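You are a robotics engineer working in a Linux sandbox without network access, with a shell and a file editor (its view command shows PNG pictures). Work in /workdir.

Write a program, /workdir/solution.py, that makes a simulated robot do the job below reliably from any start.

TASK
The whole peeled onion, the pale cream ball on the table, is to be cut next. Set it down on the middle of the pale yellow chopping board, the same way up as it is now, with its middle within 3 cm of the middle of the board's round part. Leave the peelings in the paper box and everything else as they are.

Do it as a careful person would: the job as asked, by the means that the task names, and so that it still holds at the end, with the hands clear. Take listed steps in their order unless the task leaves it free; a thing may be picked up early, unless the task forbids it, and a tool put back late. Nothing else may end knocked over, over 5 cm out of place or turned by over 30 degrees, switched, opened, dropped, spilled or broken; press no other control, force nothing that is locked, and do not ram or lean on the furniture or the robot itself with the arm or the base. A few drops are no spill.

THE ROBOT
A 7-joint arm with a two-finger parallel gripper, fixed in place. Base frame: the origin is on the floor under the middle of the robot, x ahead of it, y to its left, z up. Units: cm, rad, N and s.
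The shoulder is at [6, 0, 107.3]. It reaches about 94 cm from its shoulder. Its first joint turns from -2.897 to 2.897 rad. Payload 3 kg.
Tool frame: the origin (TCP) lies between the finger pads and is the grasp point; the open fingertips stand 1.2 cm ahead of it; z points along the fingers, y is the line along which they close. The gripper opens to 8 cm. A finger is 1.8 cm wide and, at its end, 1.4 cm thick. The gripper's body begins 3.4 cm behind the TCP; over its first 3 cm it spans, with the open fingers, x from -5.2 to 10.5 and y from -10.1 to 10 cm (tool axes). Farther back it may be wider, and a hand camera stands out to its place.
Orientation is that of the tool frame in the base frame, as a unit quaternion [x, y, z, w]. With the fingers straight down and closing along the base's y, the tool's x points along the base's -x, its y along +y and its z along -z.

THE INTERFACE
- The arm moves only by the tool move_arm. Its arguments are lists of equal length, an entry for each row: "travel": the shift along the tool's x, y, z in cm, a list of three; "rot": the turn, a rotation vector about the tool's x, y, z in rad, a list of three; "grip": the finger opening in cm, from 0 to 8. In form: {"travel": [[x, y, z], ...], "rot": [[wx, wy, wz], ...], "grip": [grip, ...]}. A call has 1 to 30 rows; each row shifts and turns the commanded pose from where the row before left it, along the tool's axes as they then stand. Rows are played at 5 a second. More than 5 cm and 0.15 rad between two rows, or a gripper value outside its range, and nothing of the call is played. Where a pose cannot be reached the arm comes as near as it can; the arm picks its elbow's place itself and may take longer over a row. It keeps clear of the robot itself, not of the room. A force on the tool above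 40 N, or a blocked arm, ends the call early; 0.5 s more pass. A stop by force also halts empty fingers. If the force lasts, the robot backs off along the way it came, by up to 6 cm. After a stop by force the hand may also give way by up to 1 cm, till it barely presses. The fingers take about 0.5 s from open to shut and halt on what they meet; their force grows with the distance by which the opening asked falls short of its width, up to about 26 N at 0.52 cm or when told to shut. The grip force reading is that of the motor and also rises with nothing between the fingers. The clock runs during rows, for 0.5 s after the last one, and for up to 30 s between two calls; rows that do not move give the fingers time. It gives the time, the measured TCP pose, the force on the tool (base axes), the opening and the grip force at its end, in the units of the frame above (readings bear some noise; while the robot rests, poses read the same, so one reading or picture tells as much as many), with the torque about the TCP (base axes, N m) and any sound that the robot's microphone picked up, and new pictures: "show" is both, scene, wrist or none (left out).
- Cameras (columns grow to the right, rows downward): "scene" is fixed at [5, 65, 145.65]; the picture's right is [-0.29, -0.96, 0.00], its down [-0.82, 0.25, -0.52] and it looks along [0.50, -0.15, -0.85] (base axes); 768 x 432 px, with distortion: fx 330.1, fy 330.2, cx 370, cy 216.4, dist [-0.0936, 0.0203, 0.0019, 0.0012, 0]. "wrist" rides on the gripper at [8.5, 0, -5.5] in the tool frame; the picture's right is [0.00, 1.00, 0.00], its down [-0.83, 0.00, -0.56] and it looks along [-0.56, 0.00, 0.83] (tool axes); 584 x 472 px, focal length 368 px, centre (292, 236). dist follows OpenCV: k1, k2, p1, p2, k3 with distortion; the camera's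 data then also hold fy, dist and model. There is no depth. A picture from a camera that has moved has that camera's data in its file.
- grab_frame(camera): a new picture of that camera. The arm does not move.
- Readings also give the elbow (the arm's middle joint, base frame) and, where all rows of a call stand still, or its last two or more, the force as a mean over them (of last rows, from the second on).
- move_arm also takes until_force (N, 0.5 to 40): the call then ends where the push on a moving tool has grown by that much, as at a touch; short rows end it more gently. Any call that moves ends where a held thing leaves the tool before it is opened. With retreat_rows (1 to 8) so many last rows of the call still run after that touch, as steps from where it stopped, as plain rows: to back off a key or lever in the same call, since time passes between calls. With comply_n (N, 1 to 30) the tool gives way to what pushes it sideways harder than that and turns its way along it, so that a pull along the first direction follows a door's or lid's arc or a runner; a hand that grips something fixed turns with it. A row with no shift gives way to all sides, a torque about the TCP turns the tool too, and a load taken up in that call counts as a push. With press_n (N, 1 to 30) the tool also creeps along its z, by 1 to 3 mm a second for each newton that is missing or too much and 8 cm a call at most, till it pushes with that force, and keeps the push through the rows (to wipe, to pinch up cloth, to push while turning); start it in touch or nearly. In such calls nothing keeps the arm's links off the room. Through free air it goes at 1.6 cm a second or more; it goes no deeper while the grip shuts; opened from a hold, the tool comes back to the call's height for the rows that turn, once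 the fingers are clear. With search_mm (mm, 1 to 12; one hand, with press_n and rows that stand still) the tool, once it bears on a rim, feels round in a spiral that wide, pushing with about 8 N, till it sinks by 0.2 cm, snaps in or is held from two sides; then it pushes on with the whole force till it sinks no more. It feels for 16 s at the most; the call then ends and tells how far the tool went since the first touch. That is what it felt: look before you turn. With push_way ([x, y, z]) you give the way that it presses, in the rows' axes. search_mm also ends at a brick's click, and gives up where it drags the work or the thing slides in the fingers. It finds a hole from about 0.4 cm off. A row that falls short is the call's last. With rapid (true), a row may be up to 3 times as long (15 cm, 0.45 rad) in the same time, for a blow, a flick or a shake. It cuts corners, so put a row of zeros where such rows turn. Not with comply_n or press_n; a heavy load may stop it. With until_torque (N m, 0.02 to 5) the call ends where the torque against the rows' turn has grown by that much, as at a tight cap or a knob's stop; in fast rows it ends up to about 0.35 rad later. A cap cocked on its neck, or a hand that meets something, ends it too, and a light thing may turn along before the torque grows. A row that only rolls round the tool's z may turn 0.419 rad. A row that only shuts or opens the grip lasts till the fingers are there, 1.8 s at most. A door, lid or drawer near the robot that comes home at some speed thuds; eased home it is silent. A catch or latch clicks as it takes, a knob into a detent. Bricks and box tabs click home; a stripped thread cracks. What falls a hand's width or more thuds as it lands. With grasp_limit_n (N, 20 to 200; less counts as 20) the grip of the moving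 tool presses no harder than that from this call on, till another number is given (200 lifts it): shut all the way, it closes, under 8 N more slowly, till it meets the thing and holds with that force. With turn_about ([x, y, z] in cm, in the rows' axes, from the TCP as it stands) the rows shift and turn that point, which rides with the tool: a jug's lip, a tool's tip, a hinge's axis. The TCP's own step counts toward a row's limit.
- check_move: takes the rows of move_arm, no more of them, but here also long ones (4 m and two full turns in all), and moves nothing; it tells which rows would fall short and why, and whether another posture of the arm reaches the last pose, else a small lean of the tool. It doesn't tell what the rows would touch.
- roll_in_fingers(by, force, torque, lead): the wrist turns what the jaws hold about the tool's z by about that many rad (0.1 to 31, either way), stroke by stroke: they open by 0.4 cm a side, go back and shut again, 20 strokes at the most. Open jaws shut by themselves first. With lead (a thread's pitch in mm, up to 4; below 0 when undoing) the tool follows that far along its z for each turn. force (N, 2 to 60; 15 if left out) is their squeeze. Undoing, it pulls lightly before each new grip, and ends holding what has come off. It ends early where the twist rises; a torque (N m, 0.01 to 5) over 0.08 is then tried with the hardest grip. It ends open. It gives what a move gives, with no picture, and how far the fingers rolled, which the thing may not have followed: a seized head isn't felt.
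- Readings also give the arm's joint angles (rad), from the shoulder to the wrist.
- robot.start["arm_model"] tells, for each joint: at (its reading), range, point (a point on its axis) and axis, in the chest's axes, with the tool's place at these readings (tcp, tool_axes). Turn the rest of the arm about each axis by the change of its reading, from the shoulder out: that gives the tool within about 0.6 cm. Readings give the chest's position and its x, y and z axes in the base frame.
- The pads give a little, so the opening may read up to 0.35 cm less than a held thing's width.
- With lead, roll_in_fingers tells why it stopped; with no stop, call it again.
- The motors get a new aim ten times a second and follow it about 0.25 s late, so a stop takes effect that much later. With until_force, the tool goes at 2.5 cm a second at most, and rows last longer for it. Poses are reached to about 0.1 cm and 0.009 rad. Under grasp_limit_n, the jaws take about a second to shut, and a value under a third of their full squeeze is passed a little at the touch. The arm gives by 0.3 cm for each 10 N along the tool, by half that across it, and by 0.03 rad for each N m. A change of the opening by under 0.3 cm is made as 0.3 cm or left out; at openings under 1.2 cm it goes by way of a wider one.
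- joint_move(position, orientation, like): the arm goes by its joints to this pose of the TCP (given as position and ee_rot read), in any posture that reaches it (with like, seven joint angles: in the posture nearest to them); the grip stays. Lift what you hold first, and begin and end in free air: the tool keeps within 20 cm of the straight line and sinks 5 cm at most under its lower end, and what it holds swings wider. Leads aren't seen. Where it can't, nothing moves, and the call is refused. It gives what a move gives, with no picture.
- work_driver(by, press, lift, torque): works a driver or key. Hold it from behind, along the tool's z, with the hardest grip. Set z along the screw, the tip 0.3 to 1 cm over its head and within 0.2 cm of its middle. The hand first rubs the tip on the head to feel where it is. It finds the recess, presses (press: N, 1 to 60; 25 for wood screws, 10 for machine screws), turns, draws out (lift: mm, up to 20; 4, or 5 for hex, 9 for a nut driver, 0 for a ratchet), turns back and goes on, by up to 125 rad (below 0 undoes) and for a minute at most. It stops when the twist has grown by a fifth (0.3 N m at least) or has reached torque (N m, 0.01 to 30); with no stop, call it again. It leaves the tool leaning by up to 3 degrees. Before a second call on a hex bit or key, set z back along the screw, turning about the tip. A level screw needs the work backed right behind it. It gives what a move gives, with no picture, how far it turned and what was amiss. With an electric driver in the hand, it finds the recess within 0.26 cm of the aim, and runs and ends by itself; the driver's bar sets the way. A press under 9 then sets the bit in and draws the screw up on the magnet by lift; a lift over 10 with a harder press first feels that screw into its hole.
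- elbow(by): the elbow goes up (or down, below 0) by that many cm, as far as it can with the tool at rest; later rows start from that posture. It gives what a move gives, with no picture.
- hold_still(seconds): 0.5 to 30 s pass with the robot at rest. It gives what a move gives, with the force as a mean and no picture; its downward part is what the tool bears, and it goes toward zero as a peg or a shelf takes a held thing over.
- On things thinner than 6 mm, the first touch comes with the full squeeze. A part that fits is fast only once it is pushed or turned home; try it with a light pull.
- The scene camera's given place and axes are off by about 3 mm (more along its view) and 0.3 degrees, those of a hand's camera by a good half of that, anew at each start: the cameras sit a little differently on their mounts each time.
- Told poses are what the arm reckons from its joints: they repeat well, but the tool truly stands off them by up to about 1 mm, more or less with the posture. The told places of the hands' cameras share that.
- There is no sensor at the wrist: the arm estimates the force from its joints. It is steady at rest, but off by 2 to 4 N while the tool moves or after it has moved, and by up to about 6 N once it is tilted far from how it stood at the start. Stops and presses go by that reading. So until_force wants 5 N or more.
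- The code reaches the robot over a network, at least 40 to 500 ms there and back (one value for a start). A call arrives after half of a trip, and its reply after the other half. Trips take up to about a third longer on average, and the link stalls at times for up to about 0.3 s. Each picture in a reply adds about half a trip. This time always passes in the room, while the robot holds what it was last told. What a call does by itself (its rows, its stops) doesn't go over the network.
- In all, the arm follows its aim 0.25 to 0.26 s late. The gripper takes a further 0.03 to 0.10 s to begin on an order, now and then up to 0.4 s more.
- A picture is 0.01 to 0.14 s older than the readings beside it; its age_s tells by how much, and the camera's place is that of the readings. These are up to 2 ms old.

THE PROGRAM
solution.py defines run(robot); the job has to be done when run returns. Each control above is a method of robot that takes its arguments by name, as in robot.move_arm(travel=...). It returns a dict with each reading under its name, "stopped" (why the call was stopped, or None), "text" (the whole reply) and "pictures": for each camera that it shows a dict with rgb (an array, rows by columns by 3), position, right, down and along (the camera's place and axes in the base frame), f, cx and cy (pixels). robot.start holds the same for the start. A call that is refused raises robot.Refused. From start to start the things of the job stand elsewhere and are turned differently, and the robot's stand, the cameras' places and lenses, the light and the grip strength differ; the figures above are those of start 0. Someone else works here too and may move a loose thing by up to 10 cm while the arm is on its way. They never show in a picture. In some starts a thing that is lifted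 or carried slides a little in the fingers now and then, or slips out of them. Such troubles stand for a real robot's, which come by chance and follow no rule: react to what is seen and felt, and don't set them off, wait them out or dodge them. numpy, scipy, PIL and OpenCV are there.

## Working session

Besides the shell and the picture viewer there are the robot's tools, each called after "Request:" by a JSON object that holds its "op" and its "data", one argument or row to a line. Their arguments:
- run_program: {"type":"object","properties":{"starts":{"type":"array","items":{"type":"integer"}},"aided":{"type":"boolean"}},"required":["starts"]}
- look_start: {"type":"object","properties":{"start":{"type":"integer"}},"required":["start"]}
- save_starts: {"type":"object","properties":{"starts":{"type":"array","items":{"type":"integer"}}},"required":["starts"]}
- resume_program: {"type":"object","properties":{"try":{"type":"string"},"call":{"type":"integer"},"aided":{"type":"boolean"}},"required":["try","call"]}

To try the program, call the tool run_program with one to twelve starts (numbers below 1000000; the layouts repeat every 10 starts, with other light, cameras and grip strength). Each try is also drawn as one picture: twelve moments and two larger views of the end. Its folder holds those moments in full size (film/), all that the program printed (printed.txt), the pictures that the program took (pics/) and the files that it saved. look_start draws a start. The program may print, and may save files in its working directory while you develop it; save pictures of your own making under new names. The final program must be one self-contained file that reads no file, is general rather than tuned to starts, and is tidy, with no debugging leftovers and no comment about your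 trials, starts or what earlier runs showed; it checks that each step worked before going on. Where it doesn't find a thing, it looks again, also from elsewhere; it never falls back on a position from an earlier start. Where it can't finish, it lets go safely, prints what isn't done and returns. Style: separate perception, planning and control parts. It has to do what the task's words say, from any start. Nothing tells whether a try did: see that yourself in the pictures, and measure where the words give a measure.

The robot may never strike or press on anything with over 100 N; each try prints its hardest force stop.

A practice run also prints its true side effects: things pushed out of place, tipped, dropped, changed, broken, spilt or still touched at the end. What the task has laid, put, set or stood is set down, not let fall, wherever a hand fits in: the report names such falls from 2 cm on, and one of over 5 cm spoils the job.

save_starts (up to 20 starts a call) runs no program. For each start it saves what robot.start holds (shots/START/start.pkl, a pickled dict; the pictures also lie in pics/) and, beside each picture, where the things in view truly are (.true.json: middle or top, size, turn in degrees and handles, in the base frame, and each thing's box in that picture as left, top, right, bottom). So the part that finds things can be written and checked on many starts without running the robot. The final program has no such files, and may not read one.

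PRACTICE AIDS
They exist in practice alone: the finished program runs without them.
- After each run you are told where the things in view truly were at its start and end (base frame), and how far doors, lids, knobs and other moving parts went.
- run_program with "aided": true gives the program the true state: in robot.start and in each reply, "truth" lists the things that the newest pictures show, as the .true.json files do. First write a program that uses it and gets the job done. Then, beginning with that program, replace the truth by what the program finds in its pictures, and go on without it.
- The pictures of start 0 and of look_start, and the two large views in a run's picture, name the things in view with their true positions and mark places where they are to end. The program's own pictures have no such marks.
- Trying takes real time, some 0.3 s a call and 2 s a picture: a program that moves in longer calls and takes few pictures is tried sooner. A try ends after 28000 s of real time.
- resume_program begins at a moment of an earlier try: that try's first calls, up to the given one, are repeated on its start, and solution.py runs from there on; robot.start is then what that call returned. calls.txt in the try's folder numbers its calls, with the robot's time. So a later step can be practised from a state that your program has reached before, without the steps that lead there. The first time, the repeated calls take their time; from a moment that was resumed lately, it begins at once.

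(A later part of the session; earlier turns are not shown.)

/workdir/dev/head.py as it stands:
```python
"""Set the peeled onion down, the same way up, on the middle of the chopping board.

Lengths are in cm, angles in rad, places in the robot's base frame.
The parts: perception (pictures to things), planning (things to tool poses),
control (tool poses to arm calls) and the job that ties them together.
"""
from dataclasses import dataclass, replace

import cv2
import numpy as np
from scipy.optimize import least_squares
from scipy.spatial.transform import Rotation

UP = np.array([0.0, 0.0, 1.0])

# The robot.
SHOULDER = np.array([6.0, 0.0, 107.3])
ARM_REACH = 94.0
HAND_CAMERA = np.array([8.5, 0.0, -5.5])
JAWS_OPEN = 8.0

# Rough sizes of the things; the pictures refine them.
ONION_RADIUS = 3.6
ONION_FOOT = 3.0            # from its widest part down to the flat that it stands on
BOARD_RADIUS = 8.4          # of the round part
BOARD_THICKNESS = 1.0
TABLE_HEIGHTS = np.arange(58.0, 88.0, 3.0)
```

```bash
cd /workdir; cat dev/rest.py; cat dev/trace.py; cat dev/data.py dev/crops.py
```

```text
# ------------------------------------------------------------------ planning

WRIST_BEHIND = 20.7         # from the TCP back along the tool to the wrist
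WRIST_ASIDE = 8.8           # and from the tool's axis in toward the arm
WRIST_REACH = 69.5          # from the shoulder, with the elbow still a little bent
MID_TURN = 0.8              # the heading, from straight outward, that centres the last joint
MOST_LEAN = 0.35            # more would bring the gripper's body down to the table
LOOK_PITCH = 0.3            # brings the spot right under the hand camera into its picture
HOVER = 6.0
CARRY_CLEARANCE = 1.4


@dataclass
class Pose:
    """The TCP's place, the heading that the hand camera faces, and a tilt from straight down."""
    position: np.ndarray
    heading: float
    tilt: np.ndarray

    @property
    def rotation(self):
        return Rotation.from_rotvec(self.tilt) * Rotation.from_euler("yz", [np.pi, self.heading])

    @property
    def pointing(self):
        return self.rotation.apply(UP)

    def at(self, position):
        return replace(self, position=np.asarray(position, float))

    def shifted(self, shift):
        return self.at(self.position + shift)

    def toward(self, other, share):
        return Pose(self.position + share * (other.position - self.position),
                    self.heading + share * (other.heading - self.heading),
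                    self.tilt + share * (other.tilt - self.tilt))


def level(heading):
    return np.array([np.cos(heading), np.sin(heading), 0.0])


def bearing(place):
    return np.arctan2(place[1] - SHOULDER[1], place[0] - SHOULDER[0])


def level_gap(one, other):
    return np.linalg.norm((one - other)[:2])


def nearest_angle(angle, wanted, period):
    return angle + period * np.round((wanted - angle) / period)


def overreach(pose):
    """By how much the pose lies beyond the arm's easy reach."""
    hand = pose.position - WRIST_BEHIND * pose.pointing - SHOULDER
    along = hand @ pose.pointing
    across = np.linalg.norm(hand - along * pose.pointing) - WRIST_ASIDE
    return np.hypot(along, across) - WRIST_REACH


def drawn_in(pose):
    """The pose, shifted toward the robot as far as it takes to reach it."""
    while overreach(pose) > 0 and level_gap(pose.position, SHOULDER) > 40:
        pose = pose.shifted(-0.5 * level(bearing(pose.position)))
    return pose


def look_poses(target, distance, slants, first_turn=0):
    """Poses of one orientation from which the hand camera sees target at these slants."""
    turns = np.roll([MID_TURN, 2 * MID_TURN, 3 * MID_TURN], -first_turn)
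    choices = []
    for turn in turns:
        heading = bearing(target) + turn
        hand = Pose(target, heading, LOOK_PITCH * np.cross(UP, level(heading)))
        eyes = [target + distance * (np.cos(slant) * UP - np.sin(slant) * level(heading))
                for slant in slants]
        choices.append([hand.at(eye - hand.rotation.apply(HAND_CAMERA)) for eye in eyes])
    poses = min(choices, key=lambda choice: max(overreach(choice[0]), 0.0))
    return [drawn_in(pose) for pose in poses]


def search_poses(around):
    """High views of the table round a place."""
    outward = level(bearing(around))
    aside = np.cross(UP, outward)
    spots = [around + shift for shift in (0.0, -15 * outward, 22 * aside, -22 * aside)]
    return [look_poses(spot, 36.0, [0.3], turn)[0] for turn in (0, 1) for spot in spots]


def plan_grasp(onion, goal):
    """Jaws across the onion's narrow way, leaning just enough to reach both it and goal.

    The hand keeps this orientation all the way, and so does the onion.
    """
    middle = (bearing(onion.centre) + bearing(goal)) / 2
    heading = nearest_angle(onion.long_axis, middle + MID_TURN, np.pi)
    farthest = max(onion.centre, goal, key=lambda place: level_gap(place, SHOULDER))
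    for lean in np.linspace(0.0, MOST_LEAN, 15):
        hand = Pose(onion.centre, heading, lean * np.cross(level(bearing(farthest)), UP))
        if max(overreach(hand), overreach(hand.at(goal))) <= 0:
            break
    return hand.shifted(-(0.1 + 1.5 * lean) * hand.pointing)


# ------------------------------------------------------------------- control

class Setback(Exception):
    """A step did not work out; the job looks again and goes on from what it sees."""


class Arm:
    """Moves, grips and pictures, in the base frame."""

    ROWS_PER_SECOND = 5
    MOST_ROWS = 30
    TURN_PER_ROW = 0.13

    def __init__(self, robot):
        self.robot = robot
        self.state = robot.start
        self.grip = JAWS_OPEN
        self.side_errors = []

    @property
    def pose(self):
        position = np.array(self.state["position"], float)
        rotation = Rotation.from_quat(self.state["ee_rot"])
        tilt = Rotation.align_vectors([rotation.apply(UP)], [-UP])[0]
        facing = (tilt.inv() * rotation).apply([-1.0, 0.0, 0.0])
        heading = nearest_angle(np.arctan2(facing[1], facing[0]),
                                bearing(position) - self.state["joint angles"][6], 2 * np.pi)
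        return Pose(position, heading, tilt.as_rotvec())

    @property
    def holding(self):
        """Whether something keeps the jaws from the opening that they were told."""
        return self.state["opening"] > self.grip + 0.3

    def _play(self, travel, rot, **options):
        try:
            self.state = self.robot.move_arm(travel=travel, rot=rot,
                                             grip=[self.grip] * len(travel), **options)
        except self.robot.Refused as refusal:
            raise Setback(f"a move was refused ({refusal})") from refusal
        return self.state["stopped"]

    def _follow(self, goal, speed, ease, **options):
        """Go straight to goal; returns why the arm stopped on the way, if it did."""
        start = self.pose
        turn = abs(goal.heading - start.heading) + np.linalg.norm(goal.tilt - start.tilt)
        length = np.linalg.norm(goal.position - start.position)
        count = int(max(length * self.ROWS_PER_SECOND / speed, turn / self.TURN_PER_ROW)) + 1
        steps = np.convolve(np.ones(count), np.ones(3 if ease else 1))
        path = [start] + [start.toward(goal, share) for share in np.cumsum(steps) / steps.sum()]
        travel = [a.rotation.inv().apply(b.position - a.position).tolist()
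                  for a, b in zip(path, path[1:])]
        rot = [(a.rotation.inv() * b.rotation).as_rotvec().tolist()
               for a, b in zip(path, path[1:])]
        for first in range(0, len(travel), self.MOST_ROWS):
            rows = slice(first, first + self.MOST_ROWS)
            stopped = self._play(travel[rows], rot[rows], **options)
            if stopped:
                return stopped
        return None

    def move(self, goal, speed=16.0, tolerance=0.5):
        """A move through free air, which has to arrive."""
        for _ in range(2):
            stopped = self._follow(goal, speed, ease=True)
            if stopped:
                raise Setback(f"the arm {stopped}")
            if np.linalg.norm(self.pose.position - goal.position) <= tolerance:
                return
        raise Setback("the arm fell short of a pose")

    def feel(self, goal, force=6.0):
        """A slow move that ends at a touch; tells whether it did."""
        return bool(self._follow(goal, 2.5, ease=False, until_force=force))

        self.grip = float(opening)
        still = [[0.0, 0.0, 0.0]] * 3
        self._play(still, still)

    def look(self, camera="wrist"):
        view = View(self.robot.grab_frame(camera=camera)["pictures"][camera])
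        if camera == "wrist":
            error = camera_side_error(view) if self.grip == JAWS_OPEN else None
            if error is not None:
                self.side_errors.append(error)
            if self.side_errors:
                view.origin = view.origin + np.median(self.side_errors) * view.axes[0]
        return view


# ----------------------------------------------------------------------- job

class Job:
    """Look, pick, carry and set down, until a look shows the onion in its place."""

    ROUNDS = 8
    CLOSE_ENOUGH = 1.5
    LOOK_DISTANCE = 23.0

    def __init__(self, robot):
        self.arm = Arm(robot)
        self.table = None           # height of the table top, once measured
        self.first_seen = None      # the onion as it stood at first
        self.onion = None           # and as it was last seen
        self.board = None
        self.picked_at = None
        self.setbacks = 0

    def do(self):
        """Returns what is left undone, or None."""
        undone = "the onion was not seen on the middle of the board"
        for rounds_left in reversed(range(self.ROUNDS + 1)):
            try:
                self.locate_onion()
                self.locate_board()
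                offset = level_gap(self.onion.centre, self.board.centre)
                if offset <= self.CLOSE_ENOUGH:
                    print(f"The onion is {offset:.1f} cm from the board's middle.")
                    return None if self.is_upright() else "the onion is not the same way up"
                if rounds_left:
                    self.pick()
                    self.carry()
                    self.set_down(self.board.centre[2])
            except Setback as setback:
                print(f"Setback: {setback}.")
                self.setbacks += 1
                self.let_go()
        return undone

    # Looking.

    def go_look(self, pose):
        self.rise()
        self.arm.move(pose, tolerance=3.0)
        return self.arm.look()

    def rise(self):
        """Draw the open hand back until it is clear of what stands on the table."""
        if self.table is not None:
            pose = self.arm.pose
            missing = self.table + 2 * ONION_FOOT + HOVER - pose.position[2]
            if missing > 1.0:
                self.arm.move(pose.shifted(-missing * pose.pointing), speed=8.0, tolerance=2.0)

    def onion_heights(self):
        if self.table is None:
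            return TABLE_HEIGHTS + ONION_FOOT, 5.0
        return [self.table + ONION_FOOT + BOARD_THICKNESS / 2], 0.5

    def sightings(self):
        """Places where the onion may be, from an ever wider search."""
        if self.onion is not None:
            yield self.onion
        scene = self.arm.look("scene")
        yield from self.likely_onions(scene)
        if self.onion is not None:
            around = self.onion.centre
        else:
            drop = scene.origin[2] - TABLE_HEIGHTS.mean() - ONION_FOOT
            around = scene.origin + scene.axes[2] * drop / max(-scene.axes[2, 2], 0.5)
            reach = np.clip(level_gap(around, SHOULDER), 55.0, 70.0)
            around = np.r_[(SHOULDER + reach * level(bearing(around)))[:2], scene.origin[2] - drop]
        for pose in search_poses(around):
            yield from self.likely_onions(self.go_look(pose))
            yield from self.likely_onions(self.arm.look("scene"))

    def likely_onions(self, view):
        return [onion for onion in find_onions(view, *self.onion_heights())
                if onion.support > 0.74][:2]

    def locate_onion(self):
        for sighting in self.sightings():
            onion = self.measure_onion(sighting)
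            if onion is not None:
                self.onion = onion
                if self.table is None:
                    self.first_seen = onion
                    self.table = onion.centre[2] - ONION_FOOT
                return
        raise Setback("the onion is not to be seen")

    def measure_onion(self, sighting):
        """Its outline from straight above and its height from a second, slanted view."""
        for _ in range(3):
            above, aslant = look_poses(sighting.centre, self.LOOK_DISTANCE, [0.0, 0.5],
                                       self.setbacks)
            top_view = self.go_look(above)
            heights = sighting.centre[2] + np.array([-2.5, 0.0, 2.5])
            found = find_onions(top_view, heights, 2.0)
            if not found or found[0].support < 0.7:
                return None
            sighting = found[0]
            if level_gap(sighting.centre, top_view.origin) > 3.0:
                continue
            side_view = self.go_look(aslant)
            solid = fit_onion([top_view, side_view], sighting)
            onion = fit_onion([top_view], solid, height_slack=0.001)
            if solid.support > 0.5 and onion.support > 0.7 and self.fits_table(onion):
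                return onion
        return None

    def fits_table(self, onion):
        if abs(onion.radius - ONION_RADIUS) > 0.4:
            return False
        return self.table is None or -1.0 < onion.centre[2] - ONION_FOOT - self.table < 2.5

    def is_upright(self):
        """On its side the onion would look narrower from above than it did at first."""
        def slimness(onion):
            return onion.least_width / onion.radius

        return slimness(self.onion) > 0.96 * slimness(self.first_seen)

    def locate_board(self):
        height = self.table + BOARD_THICKNESS
        middle = np.r_[self.onion.centre[:2], height]
        wider = iter(search_poses(middle))
        rough = self.board or find_board([self.arm.look(), self.arm.look("scene")],
                                         height, middle, 55.0)
        for _ in range(8):
            if rough is not None and rough.seen > 0.2:
                pose = look_poses(rough.centre, 31.0, [0.25], self.setbacks)[0]
                views = [self.go_look(pose)]
                board = find_board(views, height, rough.centre, 28.0)
                if board and board.seen > 0.5 and level_gap(board.centre, rough.centre) < 4.0:
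                    self.board = board
                    return
                rough = board
            else:
                views = [self.go_look(next(wider)), self.arm.look("scene")]
                rough = find_board(views, height, middle, 55.0)
        raise Setback("the board is not to be seen")

    def follow_onion(self, guess, height_slack=0.001):
        """The known onion, fitted afresh to a picture from close by."""
        return fit_onion([self.arm.look()], guess, height_slack, size_slack=0.02,
                         shape_slack=0.003)

    # Handling.

    def pick(self):
        arm, onion = self.arm, self.onion
        if onion.least_width > JAWS_OPEN - 0.3:
            raise Setback("the onion looks too wide for the jaws")
        grasp = plan_grasp(onion, self.board.centre + ONION_FOOT * UP)
        grasp = self.line_up(grasp)
        arm.feel(grasp)
        if np.linalg.norm(arm.pose.position - grasp.position) > 0.6:
            raise Setback("the fingers did not get round the onion")
        between = self.follow_onion(self.onion)
        if between.support < 0.4 or level_gap(between.centre, self.onion.centre) > 1.0:
            raise Setback("the onion is not between the fingers")
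        arm.set_grip(onion.least_width - 1.2)
        self.picked_at = arm.pose
        if not arm.holding:
            raise Setback("the jaws closed on nothing")

    def line_up(self, grasp):
        """Hover over the onion until two looks in a row show it at rest between the jaws."""
        closing = grasp.rotation.apply([0.0, 1.0, 0.0]) * [1.0, 1.0, 0.0]
        before = None
        for _ in range(4):
            self.arm.move(grasp.shifted(-HOVER * grasp.pointing), speed=12.0, tolerance=0.3)
            seen = self.follow_onion(self.onion)
            if seen.support < 0.55 or level_gap(seen.centre, self.onion.centre) > 0.9:
                raise Setback("the onion is no longer where it was")
            if before is not None and level_gap(seen.centre, before.centre) < 0.15:
                return grasp
            shift = closing * ((seen.centre - self.onion.centre) @ closing)
            self.onion = replace(self.onion, centre=self.onion.centre + shift)
            grasp, before = grasp.shifted(shift), seen
        raise Setback("the onion does not come to rest")

    def carry(self):
        """Lift the onion just clear of the board and bring it over the middle, in short legs."""
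        arm = self.arm
        hold = self.onion.centre - self.picked_at.position
        first_look = self.follow_onion(self.onion, height_slack=1.0).centre - arm.pose.position
        sag = 0.0
        height = self.board.centre[2] + ONION_FOOT + CARRY_CLEARANCE
        target = np.r_[self.onion.centre[:2], height]
        for _ in range(10):
            self.carry_leg(self.picked_at.at(target - hold + sag * UP), hold)
            seen = self.follow_onion(replace(self.onion, centre=arm.pose.position + first_look
                                             - sag * UP), height_slack=1.0)
            if seen.support > 0.5:
                sag = np.clip((arm.pose.position + first_look - seen.centre)[2], 0.0, 1.5)
            if level_gap(target, self.board.centre) < 0.1 and self.board_is_below():
                return
            way = (self.board.centre - target) * [1.0, 1.0, 0.0]
            target = target + way / np.ceil(np.linalg.norm(way) / 12.0)
        raise Setback("the board does not stay in place")

    def carry_leg(self, goal, hold):
        try:
            self.arm.move(goal, speed=5.0, tolerance=1.0)
        except Setback:
            if self.arm.holding:
                raise
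        finally:
            below = (self.arm.pose.position + hold)[:2]
            self.onion = replace(self.onion, centre=np.r_[below, self.onion.centre[2]])
        if not self.arm.holding:
            raise Setback("the onion slipped out of the fingers")

    def board_is_below(self):
        """Check the board's place past the held onion, and take note if it has changed."""
        held = replace(self.onion, centre=self.arm.pose.position)
        board = find_board([self.arm.look(), self.arm.look("scene")], self.board.centre[2],
                           self.board.centre, 28.0, self.board.radius, hidden=held)
        if board is None or board.seen < 0.15:
            raise Setback("the board is no longer where it was")
        if level_gap(board.centre, self.board.centre) < 1.2:
            return True
        self.board = board
        return False

    def set_down(self, surface):
        """Lower the onion until the surface bears it, and only then open the jaws."""
        arm = self.arm
        start = arm.pose
        standing = surface + ONION_FOOT
        lowest = start.at(np.r_[start.position[:2], standing - 1.5])
        touched = False
        for _ in range(3):
            before = arm.pose.position[2]
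            touched = arm.feel(lowest)
            now = arm.pose.position[2]
            if not arm.holding or not touched or now < standing + 0.9 or before - now < 0.3:
                break
        if arm.holding and not touched:
            raise Setback("the onion did not touch down")
        self.onion = replace(self.onion, centre=np.r_[arm.pose.position[:2], standing])
        arm.set_grip(JAWS_OPEN)
        self.rise()

    def let_go(self):
        """Put a held onion back where it came from, open the hand and draw it clear."""
        arm = self.arm
        try:
            if arm.holding:
                above = np.r_[self.picked_at.position[:2], arm.pose.position[2]]
                arm.move(self.picked_at.at(above), speed=5.0, tolerance=1.0)
                self.set_down(self.table)
        except Setback as setback:
            print(f"Setback: {setback}.")
        try:
            if arm.holding:
                arm.feel(arm.pose.shifted(-5.0 * UP))
            if arm.grip < JAWS_OPEN:
                arm.set_grip(JAWS_OPEN)
            self.rise()
        except Setback as setback:
            print(f"Setback: {setback}.")


def run(robot):
    undone = Job(robot).do()
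    print(f"Not done: {undone}." if undone else "Done.")


# ---- development tracing
import pickle as _pk
_run = run
def run(robot):
    np.set_printoptions(precision=2, suppress=True)
    out = open('trace.txt', 'w'); log = []
    def tr(l):
        T = l.get('truth') or []
        return [(t.get('centre', t.get('top')), t.get('yaw'), t.get('tilt')) for t in T if t['name'] == 'peeled onion' or 'top' in t]
    play = Arm._play
    def _play(self, travel, rot, **o):
        r = play(self, travel, rot, **o); l = self.state
        print('  move', len(travel), l['time_s'], l['position'], 'h%.2f t%.2f' % (self.pose.heading, np.linalg.norm(self.pose.tilt)), l['ft_force'], l['opening'], l['grasp_force'], (r or '')[:70], tr(l), file=out, flush=True)
        return r
    Arm._play = _play
    def wrap(cls, name, show):
        f = getattr(cls, name)
        def g(self, *a, **k):
            r = f(self, *a, **k); print(name, show(self, r), file=out, flush=True); return r
        setattr(cls, name, g)
    so = lambda o: o and '%s r%.2f w%.2f ax%.0f sup%.2f' % (o.centre, o.radius, o.least_width, np.degrees(o.long_axis), o.support)
    wrap(Job, 'measure_onion', lambda s, r: so(r))
    wrap(Job, 'follow_onion', lambda s, r: '%s rel %s side %.2f' % (so(r), r.centre - s.arm.pose.position, np.median(s.arm.side_errors or [9])))
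    wrap(Job, 'locate_board', lambda s, r: s.board)
    wrap(Job, 'board_is_below', lambda s, r: (r, s.board))
    wrap(Job, 'let_go', lambda s, r: '')
    _run(robot)
import pickle,glob,json,numpy as np
def load(pattern='runs/00[23]_start*'):
    out=[]
    for d in sorted(glob.glob(pattern)):
        try: L=pickle.load(open(d+'/log.pkl','rb'))
        except Exception: continue
        on=None;b=None
        for tag,l in L:
            for t in l.get('truth') or []:
                if t['name']=='peeled onion': on=t
                if 'top' in t: b=np.array(t['top'])
            for cam,p in (l.get('pictures') or {}).items():
                out.append(dict(run=d.split('/')[-1],tag=tag,cam=cam,pic=p,on=on,b=b,l=l))
    return out
def shots():
    out=[]
    for d in sorted(glob.glob('shots/*'),key=lambda s:int(s.split('/')[1])):
        s=pickle.load(open(d+'/start.pkl','rb')); T=json.load(open(d+'/pics/000_scene.true.json'))['things']
        on=[t for t in T if t['name']=='peeled onion'][0]; b=np.array([t for t in T if 'top' in t][0]['top'])
        for cam,p in s['pictures'].items(): out.append(dict(run=d,tag='start',cam=cam,pic=p,on=on,b=b,l=s))
    return out
def proj(p,X):
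    d=np.asarray(X,float)-p['position']; z=d@p['along']; x=d@p['right']/z; y=d@p['down']/z
    if 'dist' in p:
        k1,k2,p1,p2,k3=p['dist']; r=x*x+y*y; s=1+k1*r+k2*r*r+k3*r**3
        x,y=x*s+2*p1*x*y+p2*(r+2*x*x), y*s+p1*(r+2*y*y)+2*p2*x*y
    return np.stack([x*p['f']+p['cx'],y*p.get('fy',p['f'])+p['cy']],-1)
import sys,glob,json,cv2,numpy as np
sys.path.insert(0,'dev')
exec(open('dev/head.py').read()+open('dev/perc.py').read())
def pic(f):
    p=json.load(open(f[:-4]+'.json')); p['rgb']=cv2.imread(f)[...,::-1].copy(); return p
def crop(f,c,size=190):
    p=pic(f); v=View(p); uv=v.project(np.array(c,float)); r=int(5*368/np.linalg.norm(v.origin-c))
    if not np.isfinite(uv).all() or not(0<uv[0]<584 and 0<uv[1]<472): return None
    im=cv2.resize(cv2.getRectSubPix(p['rgb'][...,::-1].copy(),(2*r,2*r),tuple(uv)),(size,size),interpolation=cv2.INTER_AREA)
    cv2.putText(im,f.split('/')[-1][:3],(2,12),0,.4,(0,0,0)); return im
def sheet(items,cols=8):
    ims=[i for i in (crop(f,c) for f,c in items) if i is not None]
    while len(ims)%cols: ims.append(ims[0]*0)
    cv2.imwrite('/tmp/a.png',np.vstack([np.hstack(ims[i:i+cols]) for i in range(0,len(ims),cols)]))
W=lambda r:sorted(glob.glob(f'runs/{r}/pics/*wrist.png'))
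```

Request:
{"op": "run_program", "data": {
  "starts": [20,21,22,23,24,25,26,27,28,29],
  "aided": true
}}

```text
start 20: the program ran to its end; ended at 52 s after 45 calls; force stops 0; side effects: none; picture: runs/005_start20/film.png
truly, at the start (base frame, cm): peeled onion middle [37.9, 55.1, 74.9], turned 151.0 degrees; bamboo chopping board top [23.5, 70.0, 73.0], turned -135.0 degrees
truly, at the end (base frame, cm): peeled onion middle [23.9, 70.4, 75.9], turned 147.0 degrees; bamboo chopping board middle [23.5, 68.5, 72.5], turned -109.0 degrees; carrot peeling middle [27.7, 83.8, 74.3], turned -134.0 degrees; carrot peeling middle [28.9, 84.0, 74.6], turned -131.0 degrees; onion skin middle [32.4, 86.1, 75.1], turned -139.0 degrees; onion skin middle [29.8, 85.8, 74.4], turned -135.0 degrees; outer onion layer middle [26.9, 87.3, 75.1], turned -135.0 degrees; onion skin middle [25.4, 88.3, 73.7], turned -135.0 degrees; folded paper box middle [30.8, 89.4, 74.0], turned -146.0 degrees; onion end middle [36.1, 89.7, 72.6], turned -115.0 degrees; curry plate middle [0.7, 79.2, 74.2], turned -135.0 degrees; onion end middle [33.2, 94.2, 73.2], turned 65.0 degrees; spoon middle [14.1, 95.5, 72.9], turned -130.0 degrees; garlic skin middle [50.1, 88.5, 72.6], turned -125.0 degrees; garlic clove in its skin middle [51.1, 87.8, 72.7], turned -125.0 degrees; garlic skin middle [41.2, 98.5, 72.6], turned -55.0 degrees
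Setback: the onion is no longer where it was.
The onion is 0.7 cm from the board's middle.
Done.

start 21: the program ran to its end; ended at 299 s after 197 calls; force stops 0; side effects: onion tipped; curry plate was pushed out of place; board was pushed out of place; table spoon was pushed out of place; picture: runs/005_start21/film.png
truly, at the start (base frame, cm): peeled onion middle [35.9, 61.0, 74.9], turned -152.0 degrees; bamboo chopping board top [16.4, 70.0, 73.0], turned -135.0 degrees; bamboo chopping board middle [16.4, 68.5, 72.5], turned -109.0 degrees; curry plate middle [-6.4, 79.2, 74.2], turned -135.0 degrees
truly, at the end (base frame, cm): peeled onion middle [11.0, 78.0, 75.4], turned -110.0 degrees; bamboo chopping board top [-0.6, 89.5, 73.0], turned -134.0 degrees; bamboo chopping board middle [-0.6, 88.0, 72.5], turned -108.0 degrees; carrot crumb middle [1.8, 91.0, 73.1], turned -135.0 degrees; curry plate middle [-12.3, 81.9, 74.2], turned -87.0 degrees; spoon middle [4.8, 100.3, 72.9], turned -168.0 degrees; outer onion layer middle [19.8, 87.3, 75.1], turned -135.0 degrees; carrot peeling middle [20.7, 83.8, 74.3], turned -134.0 degrees; carrot peeling middle [21.8, 84.0, 74.6], turned -131.0 degrees; onion skin middle [22.8, 85.8, 74.4], turned -135.0 degrees; onion skin middle [25.3, 86.1, 75.1], turned -139.0 degrees; folded paper box middle [23.8, 89.4, 74.0], turned -146.0 degrees; onion end middle [26.1, 94.2, 73.2], turned 65.0 degrees; onion end middle [29.0, 89.7, 72.6], turned -115.0 degrees; upper handle of the garlic press middle [22.4, 109.4, 75.2], turned to -0.0 degrees (shut 0.0, open 125.0); garlic press middle [23.1, 110.1, 73.8], turned -135.0 degrees
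truly, parts that move: upper handle of the garlic press turns from 0 (shut) to 125 (open) degrees: -0 at the start, -0 to -0 on the way, -0 at the end
Setback: the onion is no longer where it was.
Setback: the arm fell short of a pose.
Setback: the arm fell short of a pose.
Setback: the arm fell short of a pose.
Setback: the onion slipped out of the fingers.
Setback: the arm fell short of a pose.
Setback: the onion slipped out of the fingers.
Setback: the arm fell short of a pose.
Setback: the arm stopped in row 7: the held thing left the tool; the commanded pose is now the measured one.
Not done: the onion was not seen on the middle of the board.

start 22: the program ran to its end; ended at 57 s after 36 calls; force stops 0; side effects: none; picture: runs/005_start22/film.png
truly, at the start (base frame, cm): peeled onion middle [31.5, 53.5, 74.9], turned 37.0 degrees; bamboo chopping board top [23.5, 77.1, 73.0], turned -135.0 degrees; bamboo chopping board middle [23.5, 75.6, 72.5], turned -109.0 degrees
truly, at the end (base frame, cm): peeled onion middle [23.5, 76.6, 75.9], turned 37.0 degrees; bamboo chopping board middle [23.5, 75.6, 72.5], turned -109.0 degrees; carrot peeling middle [27.7, 90.9, 74.3], turned -134.0 degrees; carrot peeling middle [28.9, 91.1, 74.6], turned -131.0 degrees; onion skin middle [32.3, 93.2, 75.1], turned -139.0 degrees; onion skin middle [29.8, 92.9, 74.4], turned -135.0 degrees; outer onion layer middle [26.9, 94.3, 75.1], turned -135.0 degrees; onion skin middle [25.3, 95.4, 73.7], turned -135.0 degrees; folded paper box middle [30.8, 96.5, 74.0], turned -146.0 degrees; onion end middle [36.1, 96.8, 72.6], turned -115.0 degrees; curry plate middle [0.7, 86.3, 74.2], turned -135.0 degrees; onion end middle [33.2, 101.3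, 73.2], turned 65.0 degrees; spoon middle [14.1, 102.5, 72.9], turned -130.0 degrees; garlic skin middle [50.0, 95.6, 72.6], turned -125.0 degrees; garlic clove in its skin middle [51.1, 94.9, 72.7], turned -125.0 degrees; garlic skin middle [41.2, 105.5, 72.6], turned -55.0 degrees
The onion is 0.5 cm from the board's middle.
Done.

start 23: the program ran to its end; ended at 40 s after 34 calls; force stops 0; side effects: none; picture: runs/005_start23/film.png
truly, at the start (base frame, cm): peeled onion middle [5.6, 52.7, 74.9], turned -51.0 degrees; bamboo chopping board top [12.9, 73.5, 73.0], turned -135.0 degrees; curry plate middle [-9.9, 82.7, 74.2], turned -135.0 degrees
truly, at the end (base frame, cm): peeled onion middle [12.9, 72.9, 75.9], turned -48.0 degrees; bamboo chopping board middle [12.9, 72.1, 72.5], turned -109.0 degrees; carrot peeling middle [17.1, 87.4, 74.3], turned -134.0 degrees; carrot peeling middle [18.3, 87.5, 74.6], turned -131.0 degrees; onion skin middle [19.2, 89.4, 74.4], turned -135.0 degrees; onion skin middle [21.7, 89.6, 75.1], turned -139.0 degrees; outer onion layer middle [16.3, 90.8, 75.1], turned -135.0 degrees; folded paper box middle [20.2, 92.9, 74.0], turned -146.0 degrees; onion end middle [25.5, 93.3, 72.6], turned -115.0 degrees; curry plate middle [-9.9, 82.7, 74.2], turned -135.0 degrees; onion end middle [22.6, 97.7, 73.2], turned 65.0 degrees; spoon middle [3.5, 99.0, 72.9], turned -130.0 degrees; garlic skin middle [39.4, 92.1, 72.6], turned -125.0 degrees; garlic clove in its skin middle [40.5, 91.4, 72.7], turned -125.0 degrees; garlic skin middle [30.6, 102.0, 72.6], turned -55.0 degrees; garlic clove in its skin middle [31.6, 102.7, 72.7], turned -55.0 degrees
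The onion is 0.2 cm from the board's middle.
Done.

start 24: the program ran to its end; ended at 50 s after 36 calls; force stops 0; side effects: none; picture: runs/005_start24/film.png
truly, at the start (base frame, cm): peeled onion middle [26.9, 49.0, 74.9], turned -160.0 degrees; bamboo chopping board top [20.0, 73.5, 73.0], turned -135.0 degrees
truly, at the end (base frame, cm): peeled onion middle [20.8, 72.8, 76.0], turned -159.0 degrees; bamboo chopping board middle [19.9, 72.1, 72.5], turned -109.0 degrees; carrot peeling middle [24.2, 87.4, 74.3], turned -134.0 degrees; carrot peeling middle [25.3, 87.5, 74.6], turned -131.0 degrees; onion skin middle [28.8, 89.6, 75.1], turned -139.0 degrees; onion skin middle [26.3, 89.4, 74.4], turned -135.0 degrees; outer onion layer middle [23.4, 90.8, 75.1], turned -135.0 degrees; onion skin middle [21.8, 91.9, 73.7], turned -135.0 degrees; folded paper box middle [27.3, 92.9, 74.0], turned -146.0 degrees; onion end middle [32.5, 93.3, 72.6], turned -115.0 degrees; curry plate middle [-2.8, 82.7, 74.2], turned -135.0 degrees; spoon middle [10.6, 99.0, 72.9], turned -130.0 degrees; garlic skin middle [46.5, 92.1, 72.6], turned -125.0 degrees; garlic clove in its skin middle [47.5, 91.4, 72.7], turned -125.0 degrees; block of curry roux middle [53.7, 90.7, 73.3], turned -135.0 degrees; block of curry roux middle [56.0, 88.4, 73.3], turned -135.0 degrees
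The onion is 0.7 cm from the board's middle.
Done.

start 25: the program ran to its end; ended at 66 s after 45 calls; force stops 0; side effects: none; picture: runs/005_start25/film.png
truly, at the start (base frame, cm): peeled onion middle [19.3, 45.2, 74.9], turned -95.0 degrees; bamboo chopping board top [16.4, 70.0, 73.0], turned -135.0 degrees
truly, at the end (base frame, cm): peeled onion middle [17.3, 70.1, 75.9], turned -98.0 degrees; bamboo chopping board middle [16.4, 68.5, 72.5], turned -109.0 degrees; carrot peeling middle [20.7, 83.8, 74.3], turned -134.0 degrees; carrot peeling middle [21.8, 84.0, 74.6], turned -131.0 degrees; onion skin middle [25.3, 86.1, 75.1], turned -139.0 degrees; onion skin middle [22.8, 85.8, 74.4], turned -135.0 degrees; outer onion layer middle [19.8, 87.3, 75.1], turned -135.0 degrees; onion skin middle [18.3, 88.3, 73.7], turned -135.0 degrees; folded paper box middle [23.8, 89.4, 74.0], turned -146.0 degrees; onion end middle [29.0, 89.7, 72.6], turned -115.0 degrees; curry plate middle [-6.4, 79.2, 74.2], turned -135.0 degrees; onion end middle [26.1, 94.2, 73.2], turned 65.0 degrees; spoon middle [7.1, 95.5, 72.9], turned -130.0 degrees; garlic skin middle [43.0, 88.5, 72.6], turned -125.0 degrees; garlic clove in its skin middle [44.0, 87.8, 72.7], turned -125.0 degrees; garlic skin middle [34.2, 98.5, 72.6], turned -55.0 degrees
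Setback: the onion is no longer where it was.
The onion is 0.7 cm from the board's middle.
Done.

start 26: the program ran to its end; ended at 62 s after 47 calls; force stops 0; side effects: none; picture: runs/005_start26/film.png
truly, at the start (base frame, cm): peeled onion middle [17.5, 47.9, 74.9], turned 117.0 degrees; bamboo chopping board top [20.0, 73.5, 73.0], turned -135.0 degrees
truly, at the end (base frame, cm): peeled onion middle [20.2, 73.2, 75.9], turned 117.0 degrees; bamboo chopping board top [20.0, 73.5, 73.0], turned -135.0 degrees; bamboo chopping board middle [20.0, 72.1, 72.5], turned -109.0 degrees; carrot peeling middle [24.2, 87.4, 74.3], turned -134.0 degrees; carrot peeling middle [25.3, 87.5, 74.6], turned -131.0 degrees; onion skin middle [28.8, 89.6, 75.1], turned -139.0 degrees; onion skin middle [26.3, 89.4, 74.4], turned -135.0 degrees; outer onion layer middle [23.4, 90.8, 75.1], turned -135.0 degrees; onion skin middle [21.8, 91.9, 73.7], turned -135.0 degrees; folded paper box middle [27.3, 92.9, 74.0], turned -146.0 degrees; onion end middle [32.6, 93.3, 72.6], turned -115.0 degrees; curry plate middle [-2.8, 82.7, 74.2], turned -135.0 degrees; onion end middle [29.7, 97.7, 73.2], turned 65.0 degrees; spoon middle [10.6, 99.0, 72.9], turned -130.0 degrees; dial middle [35.0, 111.4, 76.8], turned to 0.0 degrees (shut 0.0, open 355.0); upper handle of the garlic press middle [25.9, 112.9, 75.2], turned to -0.0 degrees (shut 0.0, open 125.0)
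truly, parts that move: dial turns from 0 (shut) to 355 (open) degrees: 0 at the start, 0 to 0 on the way, 0 at the end; upper handle of the garlic press turns from 0 (shut) to 125 (open) degrees: -0 at the start, -0 to -0 on the way, -0 at the end
Setback: the onion is no longer where it was.
The onion is 0.2 cm from the board's middle.
Done.

start 27: the program ran to its end; ended at 57 s after 36 calls; force stops 0; side effects: none; picture: runs/005_start27/film.png
truly, at the start (base frame, cm): peeled onion middle [23.0, 46.4, 74.9], turned 106.0 degrees; bamboo chopping board top [20.0, 73.5, 73.0], turned -135.0 degrees; bamboo chopping board middle [20.0, 72.1, 72.5], turned -109.0 degrees
truly, at the end (base frame, cm): peeled onion middle [20.0, 72.9, 75.9], turned 110.0 degrees; bamboo chopping board top [20.0, 73.5, 73.0], turned -135.0 degrees; bamboo chopping board middle [20.0, 72.1, 72.5], turned -109.0 degrees; carrot peeling middle [24.2, 87.4, 74.3], turned -134.0 degrees; carrot peeling middle [25.3, 87.5, 74.6], turned -131.0 degrees; onion skin middle [28.8, 89.6, 75.1], turned -139.0 degrees; onion skin middle [26.3, 89.4, 74.4], turned -135.0 degrees; outer onion layer middle [23.4, 90.8, 75.1], turned -135.0 degrees; onion skin middle [21.8, 91.9, 73.7], turned -135.0 degrees; folded paper box middle [27.3, 92.9, 74.0], turned -146.0 degrees; onion end middle [32.6, 93.3, 72.6], turned -115.0 degrees; curry plate middle [-2.8, 82.7, 74.2], turned -135.0 degrees; spoon middle [10.6, 99.0, 72.9], turned -130.0 degrees
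The onion is 0.4 cm from the board's middle.
Done.

start 28: the program ran to its end; ended at 46 s after 34 calls; force stops 0; side effects: none; picture: runs/005_start28/film.png
truly, at the start (base frame, cm): peeled onion middle [31.0, 48.6, 74.9], turned 53.0 degrees; bamboo chopping board top [20.0, 66.5, 73.0], turned -135.0 degrees; curry plate middle [-2.8, 75.7, 74.2], turned -135.0 degrees; bamboo chopping board middle [19.9, 65.0, 72.5], turned -109.0 degrees
truly, at the end (base frame, cm): peeled onion middle [20.2, 65.9, 75.9], turned 53.0 degrees; bamboo chopping board middle [19.9, 65.0, 72.5], turned -109.0 degrees; carrot peeling middle [24.2, 80.3, 74.3], turned -134.0 degrees; carrot peeling middle [25.3, 80.5, 74.6], turned -131.0 degrees; onion skin middle [28.8, 82.6, 75.1], turned -139.0 degrees; onion skin middle [26.3, 82.3, 74.4], turned -135.0 degrees; outer onion layer middle [23.4, 83.7, 75.1], turned -135.0 degrees; onion skin middle [21.8, 84.8, 73.7], turned -135.0 degrees; folded paper box middle [27.3, 85.9, 74.0], turned -146.0 degrees; onion end middle [32.6, 86.2, 72.6], turned -115.0 degrees; curry plate middle [-2.8, 75.7, 74.2], turned -135.0 degrees; onion end middle [29.7, 90.7, 73.2], turned 65.0 degrees; spoon middle [10.6, 91.9, 72.9], turned -130.0 degrees; garlic skin middle [37.7, 94.9, 72.6], turned -55.0 degrees; garlic clove in its skin middle [38.7, 95.7, 72.7], turned -55.0 degrees; small black dish middle [47.0, 92.3, 73.0], turned -135.0 degrees
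The onion is 0.1 cm from the board's middle.
Done.

start 29: the program ran to its end; ended at 55 s after 34 calls; force stops 0; side effects: none; picture: runs/005_start29/film.png
truly, at the start (base frame, cm): peeled onion middle [31.0, 61.2, 74.9], turned 94.0 degrees; bamboo chopping board top [20.0, 80.6, 73.0], turned -135.0 degrees
truly, at the end (base frame, cm): peeled onion middle [20.0, 79.8, 75.9], turned 94.0 degrees; bamboo chopping board middle [19.9, 79.2, 72.5], turned -109.0 degrees; carrot peeling middle [24.2, 94.5, 74.3], turned -134.0 degrees; carrot peeling middle [25.3, 94.6, 74.6], turned -131.0 degrees; onion skin middle [28.8, 96.7, 75.1], turned -139.0 degrees; onion skin middle [26.3, 96.4, 74.4], turned -135.0 degrees; outer onion layer middle [23.4, 97.9, 75.1], turned -135.0 degrees; onion skin middle [21.8, 98.9, 73.7], turned -135.0 degrees; folded paper box middle [27.3, 100.0, 74.0], turned -146.0 degrees; onion end middle [32.5, 100.4, 72.6], turned -115.0 degrees; curry plate middle [-2.8, 89.8, 74.2], turned -135.0 degrees; onion end middle [29.7, 104.8, 73.2], turned 65.0 degrees; spoon middle [10.6, 106.1, 72.9], turned -130.0 degrees; upper handle of the garlic press middle [25.9, 120.0, 75.2], turned to -0.0 degrees (shut 0.0, open 125.0)
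truly, parts that move: upper handle of the garlic press turns from 0 (shut) to 125 (open) degrees: -0 at the start, -0 to -0 on the way, -0 at the end
The onion is 0.2 cm from the board's middle.
Done.
```

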